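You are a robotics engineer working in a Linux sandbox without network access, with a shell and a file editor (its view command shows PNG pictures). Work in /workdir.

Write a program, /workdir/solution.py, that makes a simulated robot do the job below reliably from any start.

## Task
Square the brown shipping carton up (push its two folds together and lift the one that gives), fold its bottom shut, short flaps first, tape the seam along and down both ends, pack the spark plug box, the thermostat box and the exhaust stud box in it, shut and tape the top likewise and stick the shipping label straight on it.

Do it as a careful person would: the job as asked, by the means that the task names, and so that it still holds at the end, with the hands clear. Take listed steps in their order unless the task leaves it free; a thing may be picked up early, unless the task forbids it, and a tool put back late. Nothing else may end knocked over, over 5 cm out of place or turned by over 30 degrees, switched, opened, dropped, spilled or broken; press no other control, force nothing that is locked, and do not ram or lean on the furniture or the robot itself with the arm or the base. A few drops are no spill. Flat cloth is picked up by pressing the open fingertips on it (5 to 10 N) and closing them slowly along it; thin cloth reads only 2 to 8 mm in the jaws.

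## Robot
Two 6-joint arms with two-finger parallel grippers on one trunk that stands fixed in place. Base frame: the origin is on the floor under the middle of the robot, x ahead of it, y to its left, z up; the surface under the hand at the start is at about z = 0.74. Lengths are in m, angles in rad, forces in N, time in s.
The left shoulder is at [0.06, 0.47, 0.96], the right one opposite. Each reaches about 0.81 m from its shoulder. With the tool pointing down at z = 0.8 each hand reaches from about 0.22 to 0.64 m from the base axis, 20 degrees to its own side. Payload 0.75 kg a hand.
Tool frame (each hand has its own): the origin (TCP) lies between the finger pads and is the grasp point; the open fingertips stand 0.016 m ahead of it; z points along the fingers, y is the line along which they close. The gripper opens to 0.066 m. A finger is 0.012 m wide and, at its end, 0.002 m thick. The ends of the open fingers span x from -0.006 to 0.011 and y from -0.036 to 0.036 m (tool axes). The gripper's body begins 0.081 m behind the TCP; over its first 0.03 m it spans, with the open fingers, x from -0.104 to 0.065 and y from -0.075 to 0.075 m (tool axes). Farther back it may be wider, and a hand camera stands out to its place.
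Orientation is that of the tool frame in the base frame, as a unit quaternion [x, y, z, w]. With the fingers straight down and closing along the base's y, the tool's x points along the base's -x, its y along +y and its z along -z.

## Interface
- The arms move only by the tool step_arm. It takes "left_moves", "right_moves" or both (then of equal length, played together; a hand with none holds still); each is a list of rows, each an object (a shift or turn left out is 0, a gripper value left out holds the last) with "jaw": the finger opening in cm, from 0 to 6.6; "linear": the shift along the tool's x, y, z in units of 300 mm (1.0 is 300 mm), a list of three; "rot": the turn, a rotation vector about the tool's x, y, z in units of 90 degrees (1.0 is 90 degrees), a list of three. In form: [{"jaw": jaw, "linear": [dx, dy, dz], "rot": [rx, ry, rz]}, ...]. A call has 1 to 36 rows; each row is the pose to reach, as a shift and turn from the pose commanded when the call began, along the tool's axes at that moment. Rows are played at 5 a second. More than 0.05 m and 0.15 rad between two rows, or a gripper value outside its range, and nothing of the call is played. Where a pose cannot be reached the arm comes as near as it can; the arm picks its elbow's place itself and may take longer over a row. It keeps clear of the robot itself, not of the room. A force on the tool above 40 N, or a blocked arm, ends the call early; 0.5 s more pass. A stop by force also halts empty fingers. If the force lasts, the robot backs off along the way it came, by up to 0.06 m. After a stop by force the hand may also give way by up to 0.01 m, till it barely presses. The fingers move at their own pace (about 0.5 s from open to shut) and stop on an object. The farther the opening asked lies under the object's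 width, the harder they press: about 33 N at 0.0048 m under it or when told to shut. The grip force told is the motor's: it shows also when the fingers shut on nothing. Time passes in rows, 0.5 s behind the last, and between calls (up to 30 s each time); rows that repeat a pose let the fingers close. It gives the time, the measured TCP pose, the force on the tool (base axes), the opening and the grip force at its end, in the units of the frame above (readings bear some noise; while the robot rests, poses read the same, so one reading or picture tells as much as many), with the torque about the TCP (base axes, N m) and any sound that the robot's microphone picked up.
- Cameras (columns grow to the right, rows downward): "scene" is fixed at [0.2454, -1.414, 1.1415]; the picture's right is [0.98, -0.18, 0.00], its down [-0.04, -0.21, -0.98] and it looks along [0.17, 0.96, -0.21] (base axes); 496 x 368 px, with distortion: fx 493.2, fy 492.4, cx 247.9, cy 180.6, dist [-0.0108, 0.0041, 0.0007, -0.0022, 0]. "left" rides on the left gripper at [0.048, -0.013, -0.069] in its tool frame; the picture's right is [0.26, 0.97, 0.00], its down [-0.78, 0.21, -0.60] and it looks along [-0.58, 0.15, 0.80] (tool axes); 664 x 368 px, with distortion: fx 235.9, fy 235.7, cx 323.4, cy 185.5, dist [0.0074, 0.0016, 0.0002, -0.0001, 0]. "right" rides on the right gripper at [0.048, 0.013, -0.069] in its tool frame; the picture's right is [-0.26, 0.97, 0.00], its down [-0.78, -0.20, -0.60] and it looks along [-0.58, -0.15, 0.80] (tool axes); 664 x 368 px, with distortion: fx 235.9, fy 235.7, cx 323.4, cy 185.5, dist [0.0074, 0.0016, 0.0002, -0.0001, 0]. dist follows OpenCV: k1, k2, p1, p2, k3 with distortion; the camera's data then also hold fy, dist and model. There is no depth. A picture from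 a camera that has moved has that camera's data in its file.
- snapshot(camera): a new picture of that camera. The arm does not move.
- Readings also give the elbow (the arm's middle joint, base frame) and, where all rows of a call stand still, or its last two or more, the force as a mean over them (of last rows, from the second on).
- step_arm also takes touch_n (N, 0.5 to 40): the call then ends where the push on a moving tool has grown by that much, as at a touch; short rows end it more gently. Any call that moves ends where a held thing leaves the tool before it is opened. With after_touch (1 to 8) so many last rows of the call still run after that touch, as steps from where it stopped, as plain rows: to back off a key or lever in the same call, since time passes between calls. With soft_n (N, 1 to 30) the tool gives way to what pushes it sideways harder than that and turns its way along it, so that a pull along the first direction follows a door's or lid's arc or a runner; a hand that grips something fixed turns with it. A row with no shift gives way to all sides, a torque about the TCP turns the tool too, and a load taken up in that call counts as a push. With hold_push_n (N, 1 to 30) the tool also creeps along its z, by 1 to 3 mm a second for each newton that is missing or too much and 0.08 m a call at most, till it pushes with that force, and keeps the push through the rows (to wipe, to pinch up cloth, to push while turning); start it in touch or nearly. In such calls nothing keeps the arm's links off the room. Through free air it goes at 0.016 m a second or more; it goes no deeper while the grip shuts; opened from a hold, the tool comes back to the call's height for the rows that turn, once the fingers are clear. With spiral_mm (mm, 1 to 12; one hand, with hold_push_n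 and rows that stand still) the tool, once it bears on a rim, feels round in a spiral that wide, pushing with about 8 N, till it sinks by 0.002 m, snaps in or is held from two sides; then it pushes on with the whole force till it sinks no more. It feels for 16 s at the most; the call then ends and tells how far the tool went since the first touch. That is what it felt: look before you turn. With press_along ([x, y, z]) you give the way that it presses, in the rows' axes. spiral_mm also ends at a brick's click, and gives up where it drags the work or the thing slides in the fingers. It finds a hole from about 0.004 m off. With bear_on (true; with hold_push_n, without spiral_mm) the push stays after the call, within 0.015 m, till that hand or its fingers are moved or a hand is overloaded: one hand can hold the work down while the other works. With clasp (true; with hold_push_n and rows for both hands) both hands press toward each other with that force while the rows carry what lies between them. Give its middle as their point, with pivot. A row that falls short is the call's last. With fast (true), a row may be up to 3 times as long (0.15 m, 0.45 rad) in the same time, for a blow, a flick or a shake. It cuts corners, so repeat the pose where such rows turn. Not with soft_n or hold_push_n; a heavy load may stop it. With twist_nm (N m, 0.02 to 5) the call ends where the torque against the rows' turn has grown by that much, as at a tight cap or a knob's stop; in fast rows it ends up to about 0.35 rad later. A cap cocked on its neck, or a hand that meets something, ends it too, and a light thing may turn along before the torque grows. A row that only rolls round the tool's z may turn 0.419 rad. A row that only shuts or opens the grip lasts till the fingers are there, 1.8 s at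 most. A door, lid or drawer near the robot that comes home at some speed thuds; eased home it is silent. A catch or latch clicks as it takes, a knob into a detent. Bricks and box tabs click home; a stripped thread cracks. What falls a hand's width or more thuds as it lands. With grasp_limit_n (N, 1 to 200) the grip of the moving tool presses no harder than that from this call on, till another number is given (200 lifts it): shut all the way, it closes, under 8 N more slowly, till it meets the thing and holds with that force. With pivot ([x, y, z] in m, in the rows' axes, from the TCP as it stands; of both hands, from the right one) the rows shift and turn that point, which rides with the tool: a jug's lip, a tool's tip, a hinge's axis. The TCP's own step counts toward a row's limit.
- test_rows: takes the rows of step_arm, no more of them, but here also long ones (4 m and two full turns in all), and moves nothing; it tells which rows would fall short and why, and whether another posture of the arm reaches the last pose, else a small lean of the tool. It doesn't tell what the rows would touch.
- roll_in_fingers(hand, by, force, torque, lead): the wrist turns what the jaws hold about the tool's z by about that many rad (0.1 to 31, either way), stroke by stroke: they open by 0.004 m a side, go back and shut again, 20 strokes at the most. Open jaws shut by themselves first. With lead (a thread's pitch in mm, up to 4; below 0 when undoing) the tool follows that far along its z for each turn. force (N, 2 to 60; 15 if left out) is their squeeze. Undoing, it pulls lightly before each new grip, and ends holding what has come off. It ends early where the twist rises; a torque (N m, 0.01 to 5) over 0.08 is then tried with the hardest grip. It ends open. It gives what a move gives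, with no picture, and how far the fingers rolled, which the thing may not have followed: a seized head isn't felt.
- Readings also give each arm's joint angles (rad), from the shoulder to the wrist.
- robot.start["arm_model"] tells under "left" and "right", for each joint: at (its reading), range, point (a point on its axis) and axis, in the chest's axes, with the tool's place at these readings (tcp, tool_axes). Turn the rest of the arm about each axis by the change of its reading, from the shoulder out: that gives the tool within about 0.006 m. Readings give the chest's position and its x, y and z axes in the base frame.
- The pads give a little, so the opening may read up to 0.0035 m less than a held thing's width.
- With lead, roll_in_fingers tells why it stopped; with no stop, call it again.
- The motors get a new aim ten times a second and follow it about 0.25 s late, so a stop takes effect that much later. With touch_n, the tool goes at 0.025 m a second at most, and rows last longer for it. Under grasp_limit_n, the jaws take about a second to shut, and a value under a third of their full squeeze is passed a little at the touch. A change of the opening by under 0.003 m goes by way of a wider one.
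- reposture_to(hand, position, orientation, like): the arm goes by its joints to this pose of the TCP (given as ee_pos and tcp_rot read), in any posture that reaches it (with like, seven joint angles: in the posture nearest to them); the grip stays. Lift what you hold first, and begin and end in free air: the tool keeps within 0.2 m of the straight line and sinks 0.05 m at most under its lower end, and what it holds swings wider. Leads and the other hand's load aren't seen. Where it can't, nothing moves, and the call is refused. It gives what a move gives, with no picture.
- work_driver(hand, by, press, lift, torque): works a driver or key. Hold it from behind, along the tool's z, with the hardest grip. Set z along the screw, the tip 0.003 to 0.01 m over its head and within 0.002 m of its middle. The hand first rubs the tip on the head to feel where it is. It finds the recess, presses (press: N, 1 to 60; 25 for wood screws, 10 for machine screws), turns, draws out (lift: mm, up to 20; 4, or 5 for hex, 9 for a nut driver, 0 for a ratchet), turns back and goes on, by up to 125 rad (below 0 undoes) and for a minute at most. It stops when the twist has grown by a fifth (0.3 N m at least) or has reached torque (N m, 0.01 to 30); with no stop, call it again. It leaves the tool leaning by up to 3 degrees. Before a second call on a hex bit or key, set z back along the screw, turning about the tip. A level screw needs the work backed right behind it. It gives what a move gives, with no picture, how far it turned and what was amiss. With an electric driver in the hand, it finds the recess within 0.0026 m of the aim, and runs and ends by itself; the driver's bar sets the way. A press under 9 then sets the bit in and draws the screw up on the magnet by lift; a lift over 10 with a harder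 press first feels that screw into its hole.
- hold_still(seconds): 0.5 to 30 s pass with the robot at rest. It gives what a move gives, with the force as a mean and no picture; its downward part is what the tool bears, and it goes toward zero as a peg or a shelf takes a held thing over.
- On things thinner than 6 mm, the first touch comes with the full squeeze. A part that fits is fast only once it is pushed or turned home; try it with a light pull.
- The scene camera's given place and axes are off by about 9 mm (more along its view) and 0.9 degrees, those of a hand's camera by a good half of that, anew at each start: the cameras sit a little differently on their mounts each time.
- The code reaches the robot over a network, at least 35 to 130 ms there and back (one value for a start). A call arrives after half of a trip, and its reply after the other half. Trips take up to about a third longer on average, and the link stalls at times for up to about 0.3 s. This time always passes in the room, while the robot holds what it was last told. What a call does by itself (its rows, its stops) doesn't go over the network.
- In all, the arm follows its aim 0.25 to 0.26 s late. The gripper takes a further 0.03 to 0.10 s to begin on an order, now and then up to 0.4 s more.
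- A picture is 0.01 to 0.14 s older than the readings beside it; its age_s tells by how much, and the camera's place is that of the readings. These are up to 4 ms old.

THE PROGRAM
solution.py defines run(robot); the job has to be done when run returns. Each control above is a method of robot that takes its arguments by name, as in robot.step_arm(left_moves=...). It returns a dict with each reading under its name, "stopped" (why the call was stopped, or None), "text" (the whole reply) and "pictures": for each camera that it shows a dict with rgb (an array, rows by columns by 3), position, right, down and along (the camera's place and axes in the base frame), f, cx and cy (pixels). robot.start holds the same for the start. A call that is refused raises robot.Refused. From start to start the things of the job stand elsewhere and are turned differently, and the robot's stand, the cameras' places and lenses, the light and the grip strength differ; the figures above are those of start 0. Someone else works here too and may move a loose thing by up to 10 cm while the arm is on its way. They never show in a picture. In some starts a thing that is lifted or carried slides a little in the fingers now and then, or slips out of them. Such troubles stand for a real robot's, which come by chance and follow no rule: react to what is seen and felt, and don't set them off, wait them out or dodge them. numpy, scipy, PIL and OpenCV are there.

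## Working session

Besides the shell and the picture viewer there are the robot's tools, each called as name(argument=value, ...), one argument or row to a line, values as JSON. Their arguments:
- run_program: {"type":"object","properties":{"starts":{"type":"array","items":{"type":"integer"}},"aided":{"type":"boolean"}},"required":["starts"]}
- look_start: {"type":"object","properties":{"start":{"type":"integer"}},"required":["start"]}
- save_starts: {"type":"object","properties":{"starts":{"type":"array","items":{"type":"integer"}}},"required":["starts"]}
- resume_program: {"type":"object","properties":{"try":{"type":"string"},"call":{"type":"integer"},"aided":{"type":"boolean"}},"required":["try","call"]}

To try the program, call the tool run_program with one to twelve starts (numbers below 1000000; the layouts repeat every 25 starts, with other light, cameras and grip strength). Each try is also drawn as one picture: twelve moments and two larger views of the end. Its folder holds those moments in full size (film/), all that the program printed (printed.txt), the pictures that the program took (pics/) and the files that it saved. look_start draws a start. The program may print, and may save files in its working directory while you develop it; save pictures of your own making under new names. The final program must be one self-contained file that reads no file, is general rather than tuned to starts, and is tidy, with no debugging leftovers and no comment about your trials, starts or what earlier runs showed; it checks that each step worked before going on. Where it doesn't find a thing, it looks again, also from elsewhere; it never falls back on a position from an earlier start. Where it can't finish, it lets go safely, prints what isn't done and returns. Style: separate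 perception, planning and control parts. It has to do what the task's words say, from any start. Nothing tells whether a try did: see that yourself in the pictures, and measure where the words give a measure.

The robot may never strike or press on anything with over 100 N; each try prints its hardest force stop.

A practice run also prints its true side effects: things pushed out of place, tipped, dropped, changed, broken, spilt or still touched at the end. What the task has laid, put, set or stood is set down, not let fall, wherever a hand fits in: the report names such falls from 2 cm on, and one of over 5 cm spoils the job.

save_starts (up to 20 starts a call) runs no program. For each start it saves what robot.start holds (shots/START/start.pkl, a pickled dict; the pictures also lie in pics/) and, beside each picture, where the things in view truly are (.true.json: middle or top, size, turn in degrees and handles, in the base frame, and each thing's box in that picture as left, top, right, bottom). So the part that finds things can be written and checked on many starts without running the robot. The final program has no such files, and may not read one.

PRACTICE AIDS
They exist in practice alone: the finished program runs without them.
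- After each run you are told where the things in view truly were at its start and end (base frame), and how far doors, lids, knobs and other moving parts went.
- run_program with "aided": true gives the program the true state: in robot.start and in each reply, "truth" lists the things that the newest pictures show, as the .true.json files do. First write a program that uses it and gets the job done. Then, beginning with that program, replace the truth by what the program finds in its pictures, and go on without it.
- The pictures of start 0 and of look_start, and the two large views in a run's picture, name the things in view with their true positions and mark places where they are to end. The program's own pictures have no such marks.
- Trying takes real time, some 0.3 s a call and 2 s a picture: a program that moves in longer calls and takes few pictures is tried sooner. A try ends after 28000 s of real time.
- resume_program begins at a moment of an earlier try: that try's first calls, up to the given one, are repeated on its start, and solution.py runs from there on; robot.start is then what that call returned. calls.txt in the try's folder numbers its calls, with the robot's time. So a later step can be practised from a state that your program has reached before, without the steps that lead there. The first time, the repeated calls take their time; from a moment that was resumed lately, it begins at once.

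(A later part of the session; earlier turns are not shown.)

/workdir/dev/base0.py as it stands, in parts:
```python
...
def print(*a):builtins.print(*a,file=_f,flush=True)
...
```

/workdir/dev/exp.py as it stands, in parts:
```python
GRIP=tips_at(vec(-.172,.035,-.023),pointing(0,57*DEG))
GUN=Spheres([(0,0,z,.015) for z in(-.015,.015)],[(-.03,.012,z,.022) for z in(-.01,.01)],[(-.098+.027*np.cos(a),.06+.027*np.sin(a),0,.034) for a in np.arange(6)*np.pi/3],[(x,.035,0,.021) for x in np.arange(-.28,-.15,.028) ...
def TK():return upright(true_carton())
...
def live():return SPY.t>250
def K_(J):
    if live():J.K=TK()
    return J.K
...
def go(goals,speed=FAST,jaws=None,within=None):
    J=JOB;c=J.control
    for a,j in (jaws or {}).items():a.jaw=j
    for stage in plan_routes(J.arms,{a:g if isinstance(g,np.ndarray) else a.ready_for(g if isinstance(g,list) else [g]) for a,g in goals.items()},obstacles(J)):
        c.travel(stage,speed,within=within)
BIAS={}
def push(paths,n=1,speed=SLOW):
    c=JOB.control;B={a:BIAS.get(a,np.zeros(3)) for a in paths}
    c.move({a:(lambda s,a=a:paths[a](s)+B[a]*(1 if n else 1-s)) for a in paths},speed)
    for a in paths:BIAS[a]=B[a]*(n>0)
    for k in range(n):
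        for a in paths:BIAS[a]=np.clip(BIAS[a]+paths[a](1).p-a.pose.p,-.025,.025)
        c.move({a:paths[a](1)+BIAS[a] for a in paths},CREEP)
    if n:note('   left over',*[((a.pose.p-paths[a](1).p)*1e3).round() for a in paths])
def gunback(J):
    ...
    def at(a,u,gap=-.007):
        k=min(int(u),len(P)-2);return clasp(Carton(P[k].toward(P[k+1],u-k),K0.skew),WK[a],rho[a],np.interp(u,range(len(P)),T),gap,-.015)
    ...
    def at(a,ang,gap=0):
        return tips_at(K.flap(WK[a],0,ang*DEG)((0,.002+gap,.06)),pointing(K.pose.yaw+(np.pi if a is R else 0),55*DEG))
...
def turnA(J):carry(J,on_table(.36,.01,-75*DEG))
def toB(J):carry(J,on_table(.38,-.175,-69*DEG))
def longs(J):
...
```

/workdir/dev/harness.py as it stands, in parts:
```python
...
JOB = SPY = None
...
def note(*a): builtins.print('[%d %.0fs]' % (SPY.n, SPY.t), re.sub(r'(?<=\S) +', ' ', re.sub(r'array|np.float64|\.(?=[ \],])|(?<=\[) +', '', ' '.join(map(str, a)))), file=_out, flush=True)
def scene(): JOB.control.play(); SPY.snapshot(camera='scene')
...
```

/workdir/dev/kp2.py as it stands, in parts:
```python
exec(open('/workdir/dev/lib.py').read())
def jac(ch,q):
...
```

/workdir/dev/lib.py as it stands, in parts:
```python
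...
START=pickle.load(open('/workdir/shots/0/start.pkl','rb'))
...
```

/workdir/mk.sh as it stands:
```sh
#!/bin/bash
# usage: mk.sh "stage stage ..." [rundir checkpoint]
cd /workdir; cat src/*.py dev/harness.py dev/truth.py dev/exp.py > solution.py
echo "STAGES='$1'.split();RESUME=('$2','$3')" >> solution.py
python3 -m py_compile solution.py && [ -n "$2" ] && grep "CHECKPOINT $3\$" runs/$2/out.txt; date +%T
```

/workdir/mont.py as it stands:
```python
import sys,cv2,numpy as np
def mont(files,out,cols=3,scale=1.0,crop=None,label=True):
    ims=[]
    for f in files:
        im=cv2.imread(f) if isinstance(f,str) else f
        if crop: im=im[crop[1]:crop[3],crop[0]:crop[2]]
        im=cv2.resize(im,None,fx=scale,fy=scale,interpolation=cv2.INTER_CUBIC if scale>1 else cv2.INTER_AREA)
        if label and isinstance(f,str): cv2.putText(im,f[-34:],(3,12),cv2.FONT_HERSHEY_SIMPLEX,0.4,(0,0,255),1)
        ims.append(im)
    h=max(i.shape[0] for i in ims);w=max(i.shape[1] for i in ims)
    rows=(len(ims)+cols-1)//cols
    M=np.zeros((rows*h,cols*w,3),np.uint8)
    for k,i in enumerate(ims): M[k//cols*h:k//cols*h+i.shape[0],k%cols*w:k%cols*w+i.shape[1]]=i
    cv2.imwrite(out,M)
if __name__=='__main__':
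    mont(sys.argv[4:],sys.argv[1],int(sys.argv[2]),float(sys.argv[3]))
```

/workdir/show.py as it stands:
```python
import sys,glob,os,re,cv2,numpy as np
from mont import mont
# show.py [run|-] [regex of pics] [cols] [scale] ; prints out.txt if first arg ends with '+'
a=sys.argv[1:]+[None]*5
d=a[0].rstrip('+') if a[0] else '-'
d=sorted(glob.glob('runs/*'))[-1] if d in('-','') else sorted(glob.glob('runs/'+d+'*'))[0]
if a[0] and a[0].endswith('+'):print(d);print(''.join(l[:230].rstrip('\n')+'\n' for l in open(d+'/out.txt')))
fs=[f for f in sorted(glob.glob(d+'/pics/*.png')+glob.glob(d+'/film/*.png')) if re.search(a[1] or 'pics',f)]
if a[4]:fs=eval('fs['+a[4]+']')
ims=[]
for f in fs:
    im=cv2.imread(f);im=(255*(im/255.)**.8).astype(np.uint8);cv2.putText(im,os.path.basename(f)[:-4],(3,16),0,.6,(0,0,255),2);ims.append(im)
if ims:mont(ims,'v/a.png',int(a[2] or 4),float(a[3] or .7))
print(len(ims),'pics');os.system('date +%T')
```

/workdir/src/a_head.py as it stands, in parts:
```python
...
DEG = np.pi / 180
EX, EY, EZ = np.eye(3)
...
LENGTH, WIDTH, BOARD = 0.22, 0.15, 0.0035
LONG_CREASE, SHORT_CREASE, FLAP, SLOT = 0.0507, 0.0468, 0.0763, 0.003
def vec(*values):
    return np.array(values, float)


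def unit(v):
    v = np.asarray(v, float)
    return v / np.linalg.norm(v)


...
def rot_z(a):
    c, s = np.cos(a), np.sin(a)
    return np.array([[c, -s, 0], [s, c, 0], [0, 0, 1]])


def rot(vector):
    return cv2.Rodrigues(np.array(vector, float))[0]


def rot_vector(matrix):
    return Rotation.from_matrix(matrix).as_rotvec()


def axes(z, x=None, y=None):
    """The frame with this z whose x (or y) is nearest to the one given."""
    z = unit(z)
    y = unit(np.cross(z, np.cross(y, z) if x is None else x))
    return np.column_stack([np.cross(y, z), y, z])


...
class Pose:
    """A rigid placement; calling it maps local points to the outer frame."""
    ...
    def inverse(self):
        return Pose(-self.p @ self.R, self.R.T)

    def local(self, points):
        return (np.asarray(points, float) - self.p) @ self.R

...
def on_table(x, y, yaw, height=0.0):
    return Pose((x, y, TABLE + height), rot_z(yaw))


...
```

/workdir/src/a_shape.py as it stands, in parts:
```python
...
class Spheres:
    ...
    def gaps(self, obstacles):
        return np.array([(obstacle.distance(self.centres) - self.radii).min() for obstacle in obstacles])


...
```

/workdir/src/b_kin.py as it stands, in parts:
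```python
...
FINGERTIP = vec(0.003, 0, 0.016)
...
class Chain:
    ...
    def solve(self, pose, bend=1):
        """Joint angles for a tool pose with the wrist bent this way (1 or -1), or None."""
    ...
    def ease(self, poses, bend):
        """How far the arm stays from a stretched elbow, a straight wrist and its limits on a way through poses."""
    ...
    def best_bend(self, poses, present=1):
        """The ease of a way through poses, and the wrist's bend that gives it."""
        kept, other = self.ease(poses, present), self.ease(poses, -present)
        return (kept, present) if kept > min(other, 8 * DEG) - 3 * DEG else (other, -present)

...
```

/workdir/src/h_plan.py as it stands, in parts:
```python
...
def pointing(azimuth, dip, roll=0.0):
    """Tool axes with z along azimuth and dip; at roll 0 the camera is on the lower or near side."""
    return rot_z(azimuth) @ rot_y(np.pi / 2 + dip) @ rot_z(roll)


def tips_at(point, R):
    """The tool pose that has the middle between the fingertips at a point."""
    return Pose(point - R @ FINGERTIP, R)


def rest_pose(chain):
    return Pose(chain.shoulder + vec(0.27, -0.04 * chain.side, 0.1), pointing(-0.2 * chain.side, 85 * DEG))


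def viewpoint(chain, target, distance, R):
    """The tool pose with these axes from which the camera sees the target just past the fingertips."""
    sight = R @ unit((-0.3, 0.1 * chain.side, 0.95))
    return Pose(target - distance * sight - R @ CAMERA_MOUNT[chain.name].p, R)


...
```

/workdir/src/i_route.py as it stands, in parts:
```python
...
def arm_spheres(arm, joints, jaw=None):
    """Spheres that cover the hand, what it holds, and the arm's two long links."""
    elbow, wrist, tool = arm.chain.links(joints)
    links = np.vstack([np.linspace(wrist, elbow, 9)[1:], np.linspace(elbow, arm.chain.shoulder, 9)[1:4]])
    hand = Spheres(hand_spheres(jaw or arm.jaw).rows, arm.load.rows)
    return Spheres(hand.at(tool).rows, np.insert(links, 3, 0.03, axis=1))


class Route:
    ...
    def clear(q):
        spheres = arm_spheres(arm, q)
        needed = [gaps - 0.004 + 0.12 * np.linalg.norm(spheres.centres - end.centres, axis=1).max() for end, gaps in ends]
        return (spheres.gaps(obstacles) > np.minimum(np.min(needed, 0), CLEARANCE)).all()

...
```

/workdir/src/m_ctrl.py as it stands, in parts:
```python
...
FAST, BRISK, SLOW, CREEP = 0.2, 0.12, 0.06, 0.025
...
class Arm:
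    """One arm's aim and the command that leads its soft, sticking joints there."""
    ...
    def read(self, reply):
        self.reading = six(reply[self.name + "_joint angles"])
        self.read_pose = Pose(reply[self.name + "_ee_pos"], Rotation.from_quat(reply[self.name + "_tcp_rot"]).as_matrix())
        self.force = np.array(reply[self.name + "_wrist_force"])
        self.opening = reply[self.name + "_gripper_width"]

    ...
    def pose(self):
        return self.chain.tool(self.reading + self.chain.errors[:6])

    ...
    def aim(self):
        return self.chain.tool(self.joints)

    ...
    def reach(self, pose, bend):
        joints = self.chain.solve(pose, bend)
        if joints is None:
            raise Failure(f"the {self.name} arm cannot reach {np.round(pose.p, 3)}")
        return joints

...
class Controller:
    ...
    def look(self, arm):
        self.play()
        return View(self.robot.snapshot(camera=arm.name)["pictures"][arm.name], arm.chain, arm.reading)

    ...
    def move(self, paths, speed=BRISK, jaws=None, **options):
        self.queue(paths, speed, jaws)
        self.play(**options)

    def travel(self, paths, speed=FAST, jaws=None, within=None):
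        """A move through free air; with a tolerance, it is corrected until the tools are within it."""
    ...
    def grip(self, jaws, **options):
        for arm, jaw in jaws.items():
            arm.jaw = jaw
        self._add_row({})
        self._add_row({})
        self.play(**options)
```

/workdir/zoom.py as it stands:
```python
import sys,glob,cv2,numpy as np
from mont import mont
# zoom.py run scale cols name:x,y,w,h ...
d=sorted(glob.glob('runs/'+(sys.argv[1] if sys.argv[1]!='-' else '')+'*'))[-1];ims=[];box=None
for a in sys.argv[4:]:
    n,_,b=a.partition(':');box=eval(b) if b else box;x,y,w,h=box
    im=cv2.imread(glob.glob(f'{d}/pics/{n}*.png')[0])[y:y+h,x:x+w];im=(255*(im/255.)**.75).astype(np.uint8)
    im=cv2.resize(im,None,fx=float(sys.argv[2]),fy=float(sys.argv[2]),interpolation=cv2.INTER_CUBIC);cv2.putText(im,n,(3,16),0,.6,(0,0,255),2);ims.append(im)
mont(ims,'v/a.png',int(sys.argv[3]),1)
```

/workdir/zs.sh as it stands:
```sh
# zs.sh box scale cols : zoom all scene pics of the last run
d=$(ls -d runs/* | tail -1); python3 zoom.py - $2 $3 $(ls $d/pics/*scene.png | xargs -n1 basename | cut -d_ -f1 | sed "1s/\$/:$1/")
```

```bash
cd /workdir && cat > dev/t12.py <<'E'
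exec(open('/workdir/dev/lib.py').read())
src=open('/workdir/dev/exp.py').read();exec(src[:src.index('def TK')])
L,R=[Arm(n,START) for n in('left','right')];R.load=GUN.at(GRIP.inverse());R.jaw=.022;L.jaw=.002
PATH=[(.04,-.006,10),(0,-.006,15),(-.04,-.006,25),(-.09,-.006,42),(-.112,-.004,48),(-.124,0,49),(-.112,-.02,52),(-.112,-.06,52),(-.112,-.06,38),(-.112,-.06,28),(-.15,-.06,28)]
for x,y,yaw in product((.36,.40),(-.16,-.18),(-62,-69,-76)):
    S=on_table(x,y,yaw*DEG,.108);row=[]
    for h in(0,.074):
        S1=S+h*EZ
        G=[S1@Pose((a,0,z),axes(-EY,-EZ)@rot_z(l*DEG))@GRIP for a,z,l in PATH];e=RC.ease(G,-1)
        if e<-9:row.append('x');continue
        O=[arm_spheres(R,RC.solve(g,-1)) for g in G];best=(-1,)
        for xs,az,dip,roll in product((-.09,-.06,-.03),(-20,-30,-40,-50),(25,35,45),(-90,-135,180)):
            P=S1@tips_at(vec(xs,.062,0),pointing(az*DEG,dip*DEG,roll*DEG));el,b=LC.best_bend([P])
            if el>0:best=max(best,(round(arm_spheres(L,LC.solve(P,b)).gaps(O).min(),3),xs,az,dip,roll,round(el/DEG)))
        row.append((round(e/DEG),*map(float,best)))
    print(x,y,yaw,*row)
E
python3 dev/t12.py
```

```text
0.36 -0.16 -62 (16, 0.036, -0.06, -50.0, 25.0, 180.0, 7.0) (8, 0.036, -0.06, -50.0, 25.0, 180.0, 8.0)
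0.36 -0.16 -69 (1, 0.031, -0.09, -50.0, 35.0, 180.0, 5.0) (-9, 0.031, -0.09, -50.0, 35.0, 180.0, 2.0)
0.36 -0.16 -76 (-20, 0.028, -0.09, -40.0, 25.0, -90.0, 4.0) x
0.36 -0.18 -62 (16, 0.036, -0.06, -50.0, 25.0, 180.0, 3.0) (14, 0.036, -0.06, -50.0, 25.0, 180.0, 2.0)
0.36 -0.18 -69 (10, 0.031, -0.09, -50.0, 25.0, 180.0, 0.0) (1, 0.029, -0.06, -40.0, 25.0, -135.0, 1.0)
0.36 -0.18 -76 (-6, 0.014, -0.06, -30.0, 25.0, -135.0, 1.0) (-18, 0.014, -0.06, -30.0, 25.0, -135.0, 1.0)
0.4 -0.16 -62 (14, 0.031, -0.09, -50.0, 35.0, 180.0, 6.0) (7, 0.031, -0.09, -50.0, 35.0, 180.0, 3.0)
0.4 -0.16 -69 (-1, 0.028, -0.09, -40.0, 25.0, -90.0, 6.0) (-12, 0.028, -0.09, -40.0, 25.0, -90.0, 5.0)
0.4 -0.16 -76 (-26, 0.013, -0.09, -30.0, 25.0, -135.0, 5.0) x
0.4 -0.18 -62 (11, 0.031, -0.09, -50.0, 25.0, 180.0, 2.0) (15, 0.031, -0.09, -50.0, 25.0, 180.0, 1.0)
0.4 -0.18 -69 (8, 0.028, -0.09, -40.0, 25.0, -135.0, 0.0) (-1, 0.027, -0.09, -40.0, 25.0, 180.0, 0.0)
0.4 -0.18 -76 (-10, -0.0, -0.06, -20.0, 25.0, -135.0, 2.0) (-24, -0.0, -0.06, -20.0, 25.0, -135.0, 1.0)
```

```bash
cd /workdir && cat > dev/t13.py <<'E'
exec(open('/workdir/dev/t12.py').read().split('for x,y,yaw in')[0])
PATH=[(.14,-.062,6),(.11,-.062,4),(.11,.018,6)]+PATH
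for yaw in(-56,-60,-64,-68):
  for x in(.34,.38,.42):
    row=[]
    for y in(-.14,-.16,-.18,-.20):
        S=on_table(x,y,yaw*DEG,.108)
        row+=[' '.join('%4.0f'%(RC.ease([(S+h*EZ)@Pose((a,0,z),axes(-EY,-EZ)@rot_z(l*DEG))@GRIP for a,z,l in PATH],-1)/DEG) for h in(0,.074))+' L%4.0f'%(LC.best_bend([S@tips_at(vec(-.08,.062,0),pointing(-45*DEG,28*DEG,180*DEG))])[0]/DEG)]
    print(yaw,x,' |'.join(row))
S=on_table(.38,-.17,-62*DEG,.108)
for a,z,l in PATH:
    RC.low[:]=-9;RC.high[:]=9;print((RC.solve(S@Pose((a,0,z),axes(-EY,-EZ)@rot_z(l*DEG))@GRIP,-1)/DEG).round())
E
python3 dev/t13.py
```

```text
-56 0.34 -inf -inf L  23 |-inf -inf L  21 |-inf -inf L  19 |-inf -inf L  16
-56 0.38 -inf -inf L  19 |-inf -inf L  17 |-inf -inf L  14 |-inf -inf L  12
-56 0.42 -inf -inf L  14 |-inf -inf L  11 |-inf -inf L   9 |-inf -inf L   4
-60 0.34   -1    3 L  21 |-inf -inf L  18 |-inf -inf L  16 |-inf -inf L  14
-60 0.38 -inf -inf L  16 |-inf -inf L  14 |-inf -inf L  11 |-inf -inf L   8
-60 0.42 -inf -inf L  10 |-inf -inf L   8 |-inf -inf L   2 |-inf -inf L  -5
-64 0.34    3   -6 L  18 |   1    4 L  16 |-inf -inf L  13 |-inf -inf L  11
-64 0.38   -0   -7 L  13 |-inf -inf L  10 |-inf -inf L   7 |-inf -inf L   1
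-64 0.42 -inf   -9 L   5 |-inf -inf L  -1 |-inf -inf L  -8 |-inf -inf L-inf
-68 0.34   -7  -19 L  15 |   4   -6 L  12 |   2    4 L  10 |  -1    3 L   6
-68 0.38   -8  -21 L   9 |   2   -7 L   5 |  -0    3 L  -2 |-inf -inf L-inf
-68 0.42  -11  -26 L  -5 |  -1  -10 L-inf |-inf -inf L-inf |-inf -inf L-inf
[  21.   -5.  134.  -20.   -7. -169.]
[ 26.  -5. 135.   3.  -6. 173.]
[ 28. -14. 126. 164. -12.  11.]
[ 47.  -9. 126. 111. -23.  70.]
[ 58.  -4. 121. 108. -35.  75.]
[ 71.   6. 111. 108. -51.  73.]
[ 83.  25.  89. 108. -70.  62.]
[ 86.  34.  79. 108. -76.  56.]
[ 87.  36.  74. 108. -78.  54.]
[ 87.  38.  76. 106. -78.  56.]
[ 87.  42.  78. 105. -77.  61.]
[ 83.  30.  91. 107. -67.  71.]
[ 79.  22. 100. 106. -58.  79.]
[ 82.  27.  91. 109. -62.  76.]
```

```bash
cd /workdir && sed -i 's/on_table(.38,-.175,-69\*DEG)/on_table(.35,-.16,-66*DEG)/' dev/exp.py && cat >> dev/exp.py <<'E'
def true_gun():
    R=JOB.right;g=SPY.T['red tape gun'];P=R.pose@JOB.grip.inverse()
    c,h=np.array(g['centre']),np.array(g['handles'][0]);a=P.R@unit((.0934,.017,0));b=unit(c-h)
    RR=rot(np.cross(a,b))@P.R;return Pose((c+h)/2-RR@vec(-.1425-.0467,.053-.0085,0),RR)
def gunat(x,z,lean):return JOB.S@Pose((x,0,z),axes(-EY,-EZ)@rot_z(lean*DEG))@JOB.grip
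def trep(t):
    J=JOB;L,R=J.arms;K=TK();G=true_gun();S=Pose(K.pose.p+(LONG_CREASE+BOARD)*EZ,K.pose.R);u=G.R[:,0]@S.R
    note(t,'K',(J.S.local(S.p)*1e3).round(),(rot_vector(J.S.R.T@S.R)/DEG).round(),(K.flaps[0,::2]/DEG).round(),'true',(S.local(G.p)*1e3).round(),'lean',(np.arcsin(u[:2])/DEG).round(),'Fr',(R.force@S.R).round(),'Fl',L.force.round())
def gunpick(J):
    c=J.control;L,R=J.arms;scene();K=K_(J);J.S=Pose(K.pose.p+(LONG_CREASE+BOARD)*EZ,rot_z(K.pose.yaw));J.grip=GRIP
    go({R:Pose((.42,-.49,1.0),pointing(0,100*DEG)),L:rest_pose(L.chain)},jaws={R:.04,L:.066});c.look(R);g=SPY.T['red tape gun']
    G=J.G=on_table(*g['centre'][:2],g['yaw']*DEG,.029)@Pose((.1425,-.053,0));P=G@GRIP
    go({R:R.reach(P-.06*P.R[:,2],-1)});c.look(R);c.travel({R:P},SLOW,within=.001);c.grip({R:0});c.look(R)
    c.move({R:R.aim+.06*EZ},SLOW);R.load=GUN.at(GRIP.inverse());c.look(R)
    go({R:R.reach(gunat(.16,-.05,8),-1)},BRISK,within=.002);scene();c.look(R);trep('near')
    if live():J.grip=true_gun().inverse()@R.pose
def tapeA(J):
    c=J.control;L,R=J.arms;S=J.S
    def left(x,z):return S@Pose(vec(x,0,z)-pointing(0,42*DEG)@vec(.011,0,.016),pointing(0,42*DEG))
    go({L:[left(-.06,.075),left(-.06,0)]},within=.002);c.look(L)
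    c.move({L:left(-.06,0)},SLOW);c.grip({L:.04});BIAS.clear();push({L:lambda s:left(-.06,-.003)},3);trep('held')
    c.travel({R:gunat(.135,-.062,6)},SLOW,within=.002);trep('ready')
    for p in((.100,-.062,4),(.100,-.003,4),(.105,.012,6),(.100,.018,6),(.088,.016,8),(.085,-.005,10),(.01,-.006,10)):
        c.move({R:gunat(*p)},CREEP);trep(p)
    scene();c.look(L)
    def left(z):return S@tips_at(vec(-.07,.062,z),pointing(-45*DEG,30*DEG,180*DEG))
    c.move({L:L.aim+.02*EZ-.03*L.aim.R[:,2]},SLOW);J.K.flaps[0]=90*DEG;go({L:[left(.02),left(0)]},jaws={L:.002},within=.002);BIAS.clear();push({L:lambda s:left(.02-.02*s)},3);trep('side');scene()
    for p in((-.04,-.006,25),(-.09,-.006,42)):c.move({R:gunat(*p)},SLOW);trep(p)
    scene()
def tapeB(J):
    c=J.control;L,R=J.arms
    for p in((-.112,-.004,48),(-.128,.0,49),(-.122,-.016,50),(-.102,-.022,52),(-.102,-.04,52),(-.102,-.065,52)):
        c.move({R:gunat(*p)},CREEP);trep(p)
        if p[1]<-.03:scene()
def tapeC(J):
    c=J.control;L,R=J.arms
    for p in((-.102,-.065,45),(-.102,-.065,38),(-.105,-.065,30),(-.135,-.068,28),(-.16,-.068,28)):
        c.move({R:gunat(*p)},CREEP);trep(p);scene();c.look(R)
E
./mk.sh "splay pack shorts turnA longs toB gunpick tapeA tapeB tapeC" 039_start14 splay && python3 dev/dry.py
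```

```text
[290 463s] CHECKPOINT splay
00:01:35
ck pack 335
ck shorts 347
ck turnA 354
ck longs 368
ck toB 377
ck gunpick 396
ck tapeA 425
ck tapeB 434
ck tapeC 450
 heard thud
[450 236s] CHECKPOINT tapeC
```

resume_program(
  try="039_start14",
  call=290,
  aided=true,
)

```text
start 14: the program ran to its end; ended at 733 s after 185 calls; force stops 0; side effects: pc carton front top is still touched; pc gun is still touched; picture: runs/040_start14/film.png
truly, at the start (base frame, m): brown shipping carton middle [0.38, -0.102, 0.742], turned -72.0 degrees; spark plug box middle [0.412, 0.134, 0.76], turned -172.0 degrees; brown shipping carton inside top [0.338, -0.117, 0.818], turned -72.0 degrees; thermostat box middle [0.337, 0.244, 0.76], turned -13.0 degrees; exhaust stud box middle [0.561, 0.061, 0.755], turned 36.0 degrees; shipping label middle [0.55, 0.197, 0.815], turned -88.0 degrees; brown shipping carton left wall middle [0.369, -0.069, 0.748], turned to 2.0 degrees (shut 90.0, open 0.0); brown shipping carton left bottom flap middle [0.288, -0.096, 0.748], turned to 0.0 degrees (shut 90.0, open 0.0); brown shipping carton front bottom flap middle [0.296, -0.131, 0.742], turned to 0.0 degrees (shut 90.0, open 0.0); brown shipping carton left top flap middle [0.449, -0.042, 0.748], turned to 0.0 degrees (shut 90.0, open 0.0); brown shipping carton front top flap middle [0.464, -0.074, 0.742], turned to 0.0 degrees (shut 90.0, open 0.0); brown shipping carton back wall middle [0.427, -0.245, 0.751], turned to 178.0 degrees (shut 90.0, open 0.0); brown shipping carton back bottom flap middle [0.343, -0.273, 0.751], turned to 0.0 degrees (shut 90.0, open 0.0); brown shipping carton back top flap middle [0.512, -0.216, 0.751], turned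 to 0.0 degrees (shut 90.0, open 0.0); brown shipping carton right wall middle [0.439, -0.278, 0.744], turned to 2.0 degrees (shut 90.0, open 0.0); brown shipping carton right bottom flap middle [0.358, -0.305, 0.744], turned to -0.0 degrees (shut 90.0, open 0.0)
truly, at the end (base frame, m): brown shipping carton middle [0.422, -0.133, 0.792], turned -67.0 degrees; shipping label middle [0.55, 0.197, 0.815], turned -88.0 degrees; red tape gun middle [0.277, 0.003, 0.919], turned -66.0 degrees; brown shipping carton left top flap middle [0.323, -0.096, 0.839], turned to 90.0 degrees (shut 90.0, open 0.0); brown shipping carton front top flap middle [0.387, -0.148, 0.843], turned to 90.3 degrees (shut 90.0, open 0.0); brown shipping carton left wall middle [0.307, -0.061, 0.792], turned to 89.5 degrees (shut 90.0, open 0.0); brown shipping carton back top flap middle [0.316, -0.179, 0.843], turned to 90.1 degrees (shut 90.0, open 0.0); brown shipping carton right top flap middle [0.381, -0.231, 0.839], turned to 90.0 degrees (shut 90.0, open 0.0); brown shipping carton back bottom flap middle [0.316, -0.179, 0.742], turned to 90.0 degrees (shut 90.0, open 0.0); brown shipping carton back wall middle [0.281, -0.194, 0.792], turned to 90.5 degrees (shut 90.0, open 0.0); brown shipping carton right wall middle [0.396, -0.266, 0.792], turned to 89.5 degrees (shut 90.0, open 0.0); label feeder middle [0.583, 0.198, 0.777], turned -88.0 degrees; leaflet middle [0.745, -0.161, 0.873], turned -92.0 degrees
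truly, parts that move: brown shipping carton left wall turns from 90 (shut) to 0 (open) degrees: 2 at the start, 2 to 89.6 on the way, 89.5 at the end; brown shipping carton left bottom flap turns from 90 (shut) to 0 (open) degrees: 0 at the start, 0 to 89.9 on the way, 89.7 at the end; brown shipping carton front bottom flap turns from 90 (shut) to 0 (open) degrees: 0 at the start, 0 to 90.3 on the way, 90 at the end; brown shipping carton left top flap turns from 90 (shut) to 0 (open) degrees: 0 at the start, 0 to 151.2 on the way, 90 at the end; brown shipping carton front top flap turns from 90 (shut) to 0 (open) degrees: 0 at the start, -98.8 to 90.3 on the way, 90.3 at the end; brown shipping carton back wall turns from 90 (shut) to 0 (open) degrees: 178 at the start, 90.4 to 178 on the way, 90.5 at the end; brown shipping carton back bottom flap turns from 90 (shut) to 0 (open) degrees: 0 at the start, 0 to 90.3 on the way, 90 at the end; brown shipping carton back top flap turns from 90 (shut) to 0 (open) degrees: 0 at the start, -54.9 to 90.3 on the way, 90.1 at the end
ck pack 352
ck shorts 365
ck turnA 373
ck longs 388
ck toB 396
ck gunpick 417
ck tapeA 450
ck tapeB 459
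ck tapeC 475
```

```bash
cd /workdir; cat $(ls -d runs/*|tail -1)/out.txt|cut -c1-190|grep -v cpu; ./zs.sh 60,30,330,260 .95 5
```

```text
[300 477s] spark plug box w 0.0476 10.0 [0 0 0]
[309 491s] down [0.357 0.012 0.793] rv [0 0 -89] skew 93 [-55, 0, -51, 0] l [-0 1 1] [-2 3 4] r [-2 -3 0] [4 4 -3]
[312 495s] out [0.358 0.011 0.793] rv [0 0 -89] skew 93 [-55, 0, -51, 0] l [0 -0 2] [-1 3 -8] r [-2 -3 1] [3 4 -2]
[312 495s] [0.0007 -0.0361 -0.0258] -179.0
[318 506s] exhaust stud box w 0.0445 10.0 [0 0 -0]
[330 520s] down [0.358 0.011 0.793] rv [0 -0 -89] skew 93 [-55, 0, -51, 0] l [1 2 -1] [4 -7 5] r [-2 -3 3] [2 1 -1]
[333 524s] out [0.358 0.011 0.793] rv [0 0 -89] skew 93 [-55, 0, -51, 0] l [0 -1 3] [-2 2 -9] r [-2 -3 3] [0 1 -2]
[333 524s] [-0.0423 0.0286 -0.0308] -88.0
[340 534s] thermostat box w 0.0554 10.0 [0 -0 0]
[347 545s] down [0.358 0.011 0.793] rv [0 0 -89] skew 93 [-55, 0, -51, 0] l [0 -0 -0] [1 -2 3] r [-2 -3 4] [1 1 -0]
[350 548s] out [0.358 0.011 0.793] rv [-0 -0 -89] skew 93 [-55, 0, -51, 0] l [-1 -1 -3] [-2 4 -7] r [-2 -3 4] [1 0 -1]
[350 548s] [0.0185 0.0296 -0.0267] -89.0
[352 549s] CHECKPOINT pack
[358 561s]    left over [0 1 1] [-0 -0 -1]
[358 561s] 90 [0.359 0.011 0.792] rv [-0 0 -89] skew 93 [-55, 90, -51, 84] l [3 -3 9] [12 -12 0] r [-0 6 7] [5 9 7]
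[361 565s]    left over [-2 -1 -1] [0 1 1]
[361 565s] 158 [0.36 0.012 0.793] rv [0 -0 -89] skew 93 [-55, 150, -51, 151] l [-4 -9 8] [-2 -7 2] r [-3 9 9] [-12 -8 2]
[362 569s] 70 [0.36 0.012 0.792] rv [-0 0 -89] skew 93 [-55, 93, -51, 83] l [-1 -1 2] [12 -13 -3] r [-0 0 -0] [13 14 -3]
[364 570s] end [0.36 0.012 0.792] rv [-0 0 -89] skew 93 [-55, 93, -51, 83] l [1 -2 3] [9 -10 -3] r [-1 -0 -1] [4 5 -6]
[365 572s] CHECKPOINT shorts
[370 580s] clasped [0.361 0.012 0.793] rv [0 0 -89] skew 93 [-55, 93, -51, 83] l [0 4 0] [-13 15 10] r [1 -5 -1] [-12 -15 8]
[372 582s] moved [0.364 0.009 0.793] rv [0 0 -76] skew 93 [-55, 93, -51, 83] l [4 4 -3] [9 3 -11] r [3 -7 -4] [-14 -13 8]
[373 584s] free [0.364 0.009 0.793] rv [0 0 -76] skew 93 [-55, 93, -51, 83] l [4 -1 1] [8 -6 -11] r [-1 -1 1] [15 8 -11]
[373 584s] CHECKPOINT turnA
[379 595s] -35 [0.366 0.011 0.792] rv [-0 0 -76] skew 93 [-42, 93, -32, 83] l [6 4 5] [23 -7 -1] r [-6 1 2] [-10 -19 4]
[381 597s] 0 [0.366 0.012 0.792] rv [0 0 -76] skew 93 [-2, 84, 1, 83] l [5 4 1] [20 -9 -5] r [2 2 18] [-7 -16 16]
[382 598s] 45 [0.363 0.01 0.792] rv [0 0 -74] skew 90 [41, 86, 39, 86] l [6 4 3] [16 -8 -2] r [-1 1 2] [-9 -16 3]
[383 600s] 100 [0.363 0.01 0.792] rv [0 0 -74] skew 90 [90, 90, 90, 90] l [5 3 6] [1 4 8] r [-1 3 8] [-1 3 12]
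[385 603s] 40 [0.363 0.01 0.792] rv [0 0 -74] skew 90 [38, 86, 42, 87] l [-1 0 1] [-13 9 1] r [-1 0 1] [8 18 -4]
[387 604s] left [0.363 0.01 0.792] rv [0 0 -74] skew 90 [38, 86, 40, 86] l [1 1 -2] [-0 1 -8] r [-3 1 -3] [-0 -1 -9]
[388 605s] CHECKPOINT longs
[393 615s] clasped [0.363 0.01 0.792] rv [-0 0 -74] skew 90 [38, 86, 40, 86] l [-1 4 -1] [-10 17 12] r [3 -5 -0] [-16 -16 9]
[395 619s] moved [0.35 -0.162 0.793] rv [-0 -0 -67] skew 90 [38, 86, 40, 86] l [-1 4 -4] [-8 17 11] r [1 -8 -2] [8 -4 -12]
[396 620s] free [0.351 -0.162 0.792] rv [0 0 -67] skew 90 [38, 86, 40, 86] l [1 3 -3] [6 -12 -10] r [1 -1 0] [-16 0 5]
[396 620s] CHECKPOINT toB
[416 651s] near K [-0 0 0] [-0 0 -0] [38 40] true [158 9 -51] lean [8 2] Fr [-3 6 -4] Fl [4 -1 0]
[417 652s] CHECKPOINT gunpick
[428 666s]    left over [0 -1 2]
[428 666s] held K [0 -0 -0] [-0 -0 0] [90 90] true [155 14 -46] lean [7 4] Fr [-2 5 -4] Fl [5 -7 13]
[429 668s] ready K [0 -0 -0] [-0 -0 0] [90 90] true [134 -3 -63] lean [5 -0] Fr [2 -13 -3] Fl [2 -5 12]
[430 670s] !! heard rip
[430 670s] (0.1, -0.062, 4) K [0 -0 -0] [-0 -0 0] [90 90] true [124 0 -66] lean [9 1] Fr [9 -12 -3] Fl [3 -3 13]
[431 676s] !! heard snap, rip, rip, rip
[431 676s] (0.1, -0.003, 4) K [0 -0 -0] [-0 -0 0] [90 90] true [123 -3 -10] lean [10 0] Fr [5 2 -15] Fl [1 -3 12]
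[432 678s] (0.105, 0.012, 6) K [0 -0 -0] [-0 -0 0] [90 90] true [103 -1 9] lean [6 1] Fr [3 4 -14] Fl [3 -4 13]
[433 679s] (0.1, 0.018, 6) K [0 -0 -0] [-0 -0 0] [90 90] true [99 -1 14] lean [6 1] Fr [2 4 -15] Fl [4 -4 14]
[434 681s] (0.088, 0.016, 8) K [0 -0 -0] [-0 -0 0] [90 90] true [90 0 12] lean [8 1] Fr [7 -10 -6] Fl [3 -3 13]
[435 683s] !! heard rip
[435 683s] (0.085, -0.005, 10) K [0 -0 -0] [-0 -0 0] [90 90] true [91 -0 8] lean [11 1] Fr [2 -1 18] Fl [2 -3 12]
[436 687s] !! heard rip, rip
[436 687s] (0.01, -0.006, 10) K [0 -0 -0] [-0 -0 0] [90 90] true [15 1 9] lean [11 -0] Fr [11 -8 7] Fl [2 -1 13]
[440 695s] !! heard rip
[445 699s]    left over [2 -0 4]
[445 699s] side K [-0 -0 -1] [-0 -0 -0] [90 90] true [16 1 9] lean [12 -0] Fr [5 -4 9] Fl [8 -7 10]
[447 702s] !! heard rip
[447 702s] (-0.04, -0.006, 25) K [-0 -0 -1] [-0 -0 -0] [90 90] true [-27 -1 8] lean [29 -1] Fr [12 -7 6] Fl [3 -3 11]
[448 705s] !! heard rip, rip
[448 705s] (-0.09, -0.006, 42) K [-0 -0 -1] [-0 -0 -0] [90 90] true [-75 -5 8] lean [47 -1] Fr [18 -8 3] Fl [2 -3 11]
[450 706s] CHECKPOINT tapeA
[451 709s] !! heard rip
[451 709s] (-0.112, -0.004, 48) K [-0 -0 -1] [-0 -0 -0] [90 90] true [-101 -8 8] lean [53 -2] Fr [3 -1 5] Fl [2 -2 11]
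[452 711s] (-0.128, 0.0, 49) K [-0 -0 -1] [-0 -0 -0] [90 90] true [-129 -10 -7] lean [49 -2] Fr [26 -12 -6] Fl [1 -2 11]
[453 712s] (-0.122, -0.016, 50) K [-0 -0 -1] [-0 -0 -0] [90 90] true [-125 -10 -29] lean [49 -1] Fr [1 -3 -0] Fl [1 -2 11]
[454 714s] !! heard rip
[454 714s] (-0.102, -0.022, 52) K [-0 -0 -1] [-0 -0 -0] [90 90] true [-127 -9 -25] lean [44 -1] Fr [-28 10 -8] Fl [1 -0 11]
[455 716s] !! heard rip, snap, rip
[455 716s] (-0.102, -0.04, 52) K [-0 -0 -1] [-0 -0 -0] [90 90] true [-128 -11 -63] lean [44 -1] Fr [-9 0 2] Fl [1 -1 11]
[457 718s] !! heard rip
[457 718s] (-0.102, -0.065, 52) K [1 -0 -1] [-0 -0 0] [90 90] true [-128 -8 -83] lean [45 -1] Fr [-10 0 4] Fl [1 -1 11]
[459 719s] CHECKPOINT tapeB
[460 722s] !! heard snap
[460 722s] (-0.102, -0.065, 45) K [2 -0 -1] [-0 0 0] [90 90] true [-130 -7 -66] lean [37 -1] Fr [-25 10 -7] Fl [0 -1 12]
[463 724s] (-0.102, -0.065, 38) K [2 -0 -1] [-0 0 0] [90 90] true [-137 -6 -63] lean [29 0] Fr [-25 9 -5] Fl [-0 -1 10]
[466 727s] (-0.105, -0.065, 30) K [2 -0 -1] [-0 0 0] [90 90] true [-142 -5 -56] lean [21 1] Fr [-24 8 -2] Fl [1 -1 11]
[469 729s] (-0.135, -0.068, 28) K [2 -0 -1] [-0 -0 0] [90 90] true [-158 -1 -75] lean [22 1] Fr [13 -8 -0] Fl [1 -1 11]
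[472 732s] (-0.16, -0.068, 28) K [2 -0 -1] [-0 -0 0] [90 90] true [-168 -0 -78] lean [26 1] Fr [20 -9 -4] Fl [1 0 10]
[475 733s] CHECKPOINT tapeC
```

View /workdir/v/a.png

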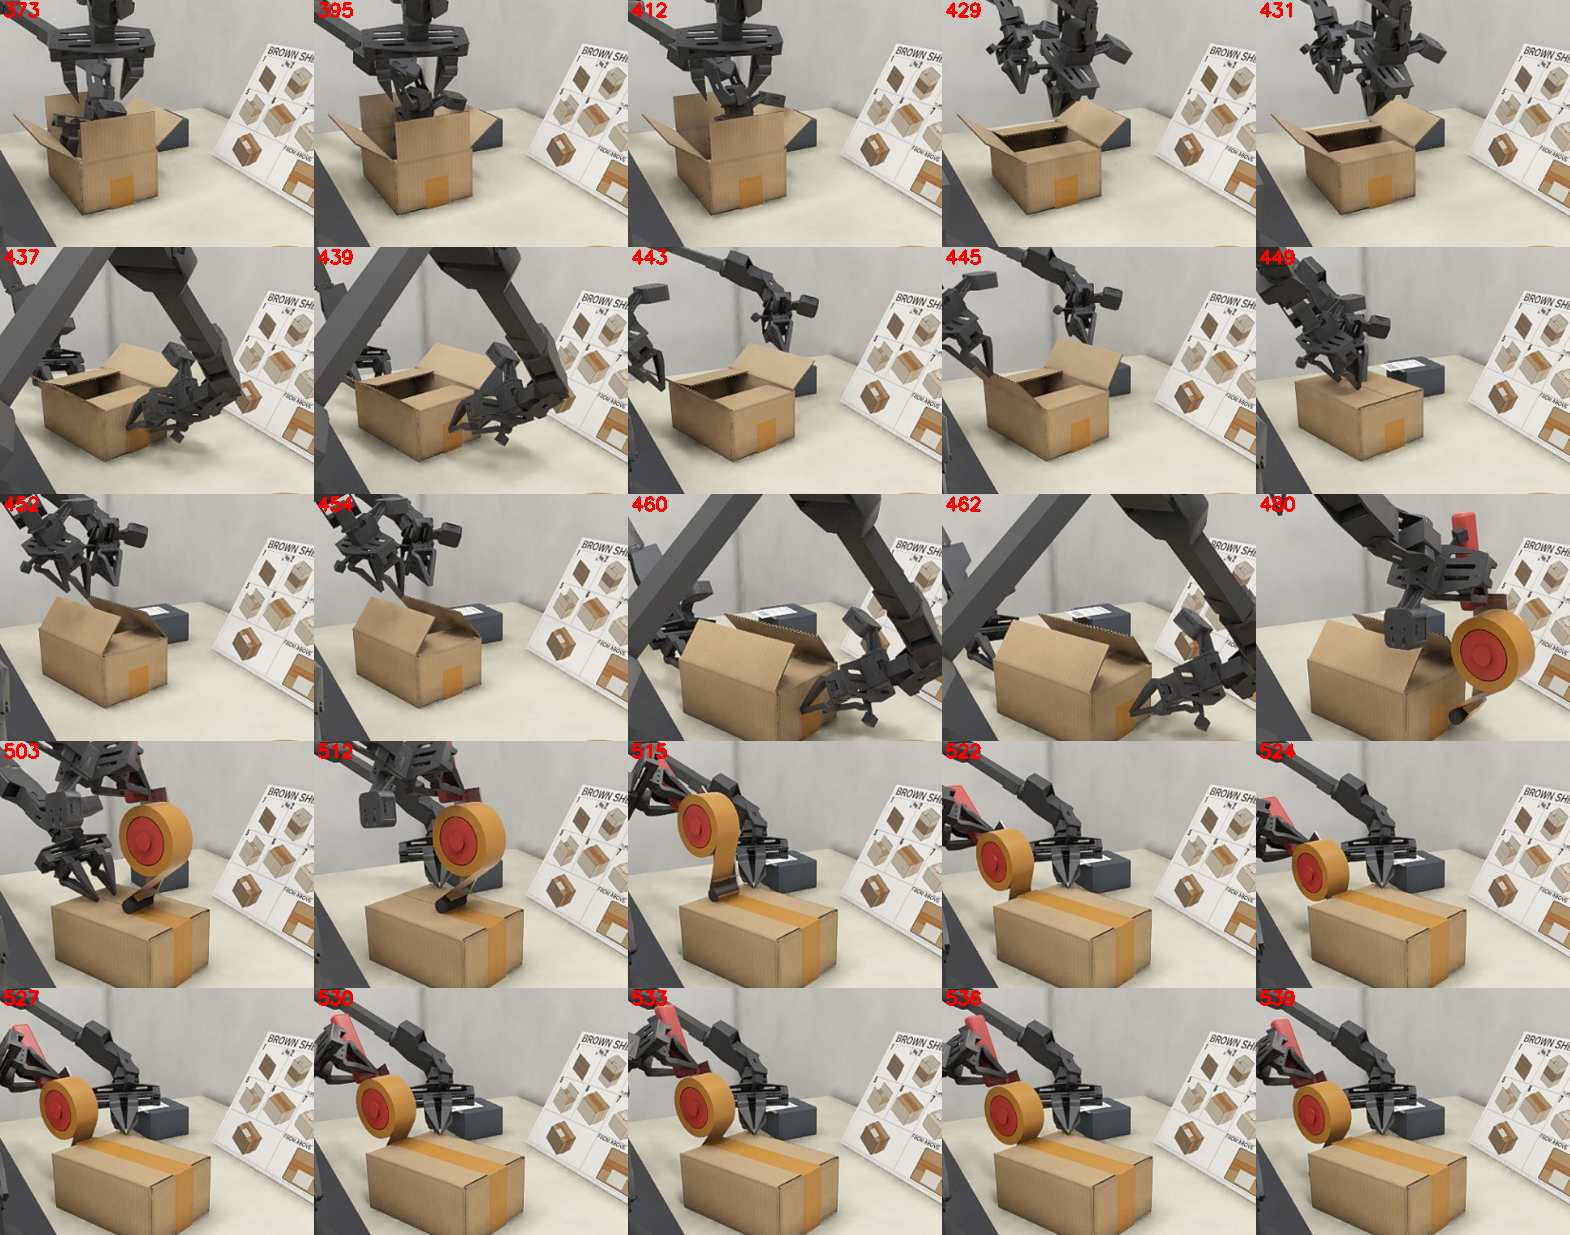

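```bash
cd /workdir && cat >> dev/exp.py <<'E'
def ends(J):
    c=J.control;L,R=J.arms;S=J.S
    c.move({R:gunat(-.16,.04,28)});c.move({L:L.aim+.02*EZ});gunback(J)
    go({L:viewpoint(L.chain,S((-.11,0,-.04)),.2,pointing(S.yaw,60*DEG)),R:viewpoint(R.chain,S((.11,0,-.04)),.2,pointing(S.yaw+np.pi-.4,65*DEG))});c.look(L);c.look(R)
def label1(J):
    c=J.control;L,R=J.arms;t=SPY.T['shipping label'];note(t);F=J.F=Pose(t['centre'],rot_z((t['yaw']+90)*DEG))
    def at(x,z=0,dip=14):return F@Pose(vec(x,0,z)-pointing(0,dip*DEG,90*DEG)@FINGERTIP,pointing(0,dip*DEG,90*DEG))
    go({L:[at(-.08,.008),at(-.035)],R:viewpoint(R.chain,F((-.04,0,0)),.33,pointing(55*DEG,45*DEG))},jaws={L:.03},within=.002);c.look(L);c.look(R)
    c.travel({L:at(-.035)},SLOW,within=.001);c.look(L);c.look(R)
    c.grip({L:0});note(L.opening);c.look(L);c.look(R);note(SPY.T['shipping label'])
    for p in((-.045,.003),(-.075,.01),(-.12,.02),(-.15,.05)):
        c.move({L:at(*p)},CREEP);c.look(L);c.look(R);note(L.opening,L.force,SPY.T['shipping label'],SPY.T['label feeder']['centre'])
    scene()
E
./mk.sh "tapeC ends label1" 040_start14 tapeC && python3 dev/dry.py
```

```text
[475 733s] CHECKPOINT tapeC
00:14:52
ck ends 491
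ck label1 514
5s] cpu 0.1
[514 56s] CHECKPOINT label1
```

resume_program(
  try="040_start14",
  call=475,
  aided=true,
)

```text
start 14: the program ran to its end; ended at 794 s after 43 calls; force stops 0; side effects: pc label is still touched; picture: runs/041_start14/film.png
truly, at the start (base frame, m): brown shipping carton middle [0.38, -0.102, 0.742], turned -72.0 degrees; spark plug box middle [0.412, 0.134, 0.76], turned -172.0 degrees; brown shipping carton inside top [0.338, -0.117, 0.818], turned -72.0 degrees; thermostat box middle [0.337, 0.244, 0.76], turned -13.0 degrees; exhaust stud box middle [0.561, 0.061, 0.755], turned 36.0 degrees; shipping label middle [0.55, 0.197, 0.815], turned -88.0 degrees; brown shipping carton left wall middle [0.369, -0.069, 0.748], turned to 2.0 degrees (shut 90.0, open 0.0); brown shipping carton left bottom flap middle [0.288, -0.096, 0.748], turned to 0.0 degrees (shut 90.0, open 0.0); brown shipping carton front bottom flap middle [0.296, -0.131, 0.742], turned to 0.0 degrees (shut 90.0, open 0.0); brown shipping carton left top flap middle [0.449, -0.042, 0.748], turned to 0.0 degrees (shut 90.0, open 0.0); brown shipping carton front top flap middle [0.464, -0.074, 0.742], turned to 0.0 degrees (shut 90.0, open 0.0); brown shipping carton back wall middle [0.427, -0.245, 0.751], turned to 178.0 degrees (shut 90.0, open 0.0); brown shipping carton back bottom flap middle [0.343, -0.273, 0.751], turned to 0.0 degrees (shut 90.0, open 0.0); brown shipping carton back top flap middle [0.512, -0.216, 0.751], turned to 0.0 degrees (shut 90.0, open 0.0); brown shipping carton right wall middle [0.439, -0.278, 0.744], turned to 2.0 degrees (shut 90.0, open 0.0); brown shipping carton right bottom flap middle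 [0.358, -0.305, 0.744], turned to -0.0 degrees (shut 90.0, open 0.0)
truly, at the end (base frame, m): shipping label middle [0.433, 0.191, 0.849], turned -88.0 degrees; brown shipping carton front top flap middle [0.386, -0.15, 0.843], turned to 90.3 degrees (shut 90.0, open 0.0); label feeder middle [0.583, 0.198, 0.777], turned -88.0 degrees; brown shipping carton back top flap middle [0.315, -0.181, 0.843], turned to 90.1 degrees (shut 90.0, open 0.0); brown shipping carton right top flap middle [0.379, -0.233, 0.839], turned to 90.0 degrees (shut 90.0, open 0.0); brown shipping carton back wall middle [0.28, -0.196, 0.792], turned to 90.5 degrees (shut 90.0, open 0.0); brown shipping carton back bottom flap middle [0.315, -0.181, 0.742], turned to 90.0 degrees (shut 90.0, open 0.0); brown shipping carton right wall middle [0.395, -0.268, 0.792], turned to 89.5 degrees (shut 90.0, open 0.0); leaflet middle [0.745, -0.161, 0.873], turned -92.0 degrees
truly, parts that move: brown shipping carton left wall turns from 90 (shut) to 0 (open) degrees: 2 at the start, 2 to 89.6 on the way, 89.5 at the end; brown shipping carton left bottom flap turns from 90 (shut) to 0 (open) degrees: 0 at the start, 0 to 89.9 on the way, 89.7 at the end; brown shipping carton front bottom flap turns from 90 (shut) to 0 (open) degrees: 0 at the start, 0 to 90.2 on the way, 90 at the end; brown shipping carton left top flap turns from 90 (shut) to 0 (open) degrees: 0 at the start, 0 to 150.9 on the way, 90 at the end; brown shipping carton front top flap turns from 90 (shut) to 0 (open) degrees: 0 at the start, -51.4 to 90.4 on the way, 90.3 at the end; brown shipping carton back wall turns from 90 (shut) to 0 (open) degrees: 178 at the start, 90.4 to 178 on the way, 90.5 at the end; brown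 shipping carton back bottom flap turns from 90 (shut) to 0 (open) degrees: 0 at the start, 0 to 90 on the way, 90 at the end; brown shipping carton back top flap turns from 90 (shut) to 0 (open) degrees: 0 at the start, -54.9 to 90.3 on the way, 90.1 at the end
ck ends 491
ck label1 518
```

```bash
cd /workdir && cat $(ls -d runs/*|tail -1)/out.txt|cut -c1-250|grep -v cpu; python3 show.py - 'pics' 4 .6
```

```text
[480 753s] over r tip [0.38 -0.506 0.789] err [-3 0.6 -1.6] F [1.6 1.2 2.1] w 0.0218
[481 760s] down r tip [0.387 -0.508 0.749] err [3.6 -1.4 1.6] F [-9.6 1.8 9.5] w 0.0218
[487 768s] {'name': 'red tape gun', 'centre': [0.414, -0.481, 0.769], 'size': [0.307, 0.125, 0.058], 'yaw': 10.0, 'tilt': 0, 'foot_top_z': [0.74, 0.798], 'handles': [[0.324, -0.515, 0.769]], 'n': 487}
[491 773s] CHECKPOINT ends
[491 773s] {'name': 'shipping label', 'centre': [0.55, 0.197, 0.815], 'size': [0.064, 0.1, 0.0], 'yaw': -88.0, 'tilt': 0, 'foot_top_z': [0.814, 0.816], 'n': 491}
[502 783s] 0.0
[504 783s] {'name': 'shipping label', 'centre': [0.551, 0.196, 0.819], 'size': [0.064, 0.1, 0.0], 'yaw': -88.0, 'tilt': 0, 'foot_top_z': [0.815, 0.823], 'n': 504}
[507 784s] 0.0 [12.2 -8.5 -10.6] {'name': 'shipping label', 'centre': [0.542, 0.195, 0.819], 'size': [0.064, 0.1, 0.0], 'yaw': -88.0, 'tilt': 1, 'foot_top_z': [0.815, 0.823], 'n': 507} [0.583, 0.198, 0.777]
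[510 787s] 0.0 [9 -8.4 -10.8] {'name': 'shipping label', 'centre': [0.511, 0.194, 0.821], 'size': [0.064, 0.1, 0.0], 'yaw': -88.0, 'tilt': 7, 'foot_top_z': [0.815, 0.827], 'n': 510} [0.583, 0.198, 0.777]
[513 790s] 0.0 [6.3 -8.4 -11 ] {'name': 'shipping label', 'centre': [0.462, 0.193, 0.818], 'size': [0.064, 0.1, 0.0], 'yaw': -88.0, 'tilt': 25, 'foot_top_z': [0.799, 0.837], 'n': 513} [0.583, 0.198, 0.777]
[516 793s] 0.0 [6.5 -10 -11 ] {'name': 'shipping label', 'centre': [0.433, 0.191, 0.849], 'size': [0.064, 0.1, 0.0], 'yaw': -88.0, 'tilt': 25, 'foot_top_z': [0.83, 0.868], 'n': 516} [0.583, 0.198, 0.777]
[518 794s] CHECKPOINT label1
00:27:25
18 pics
```

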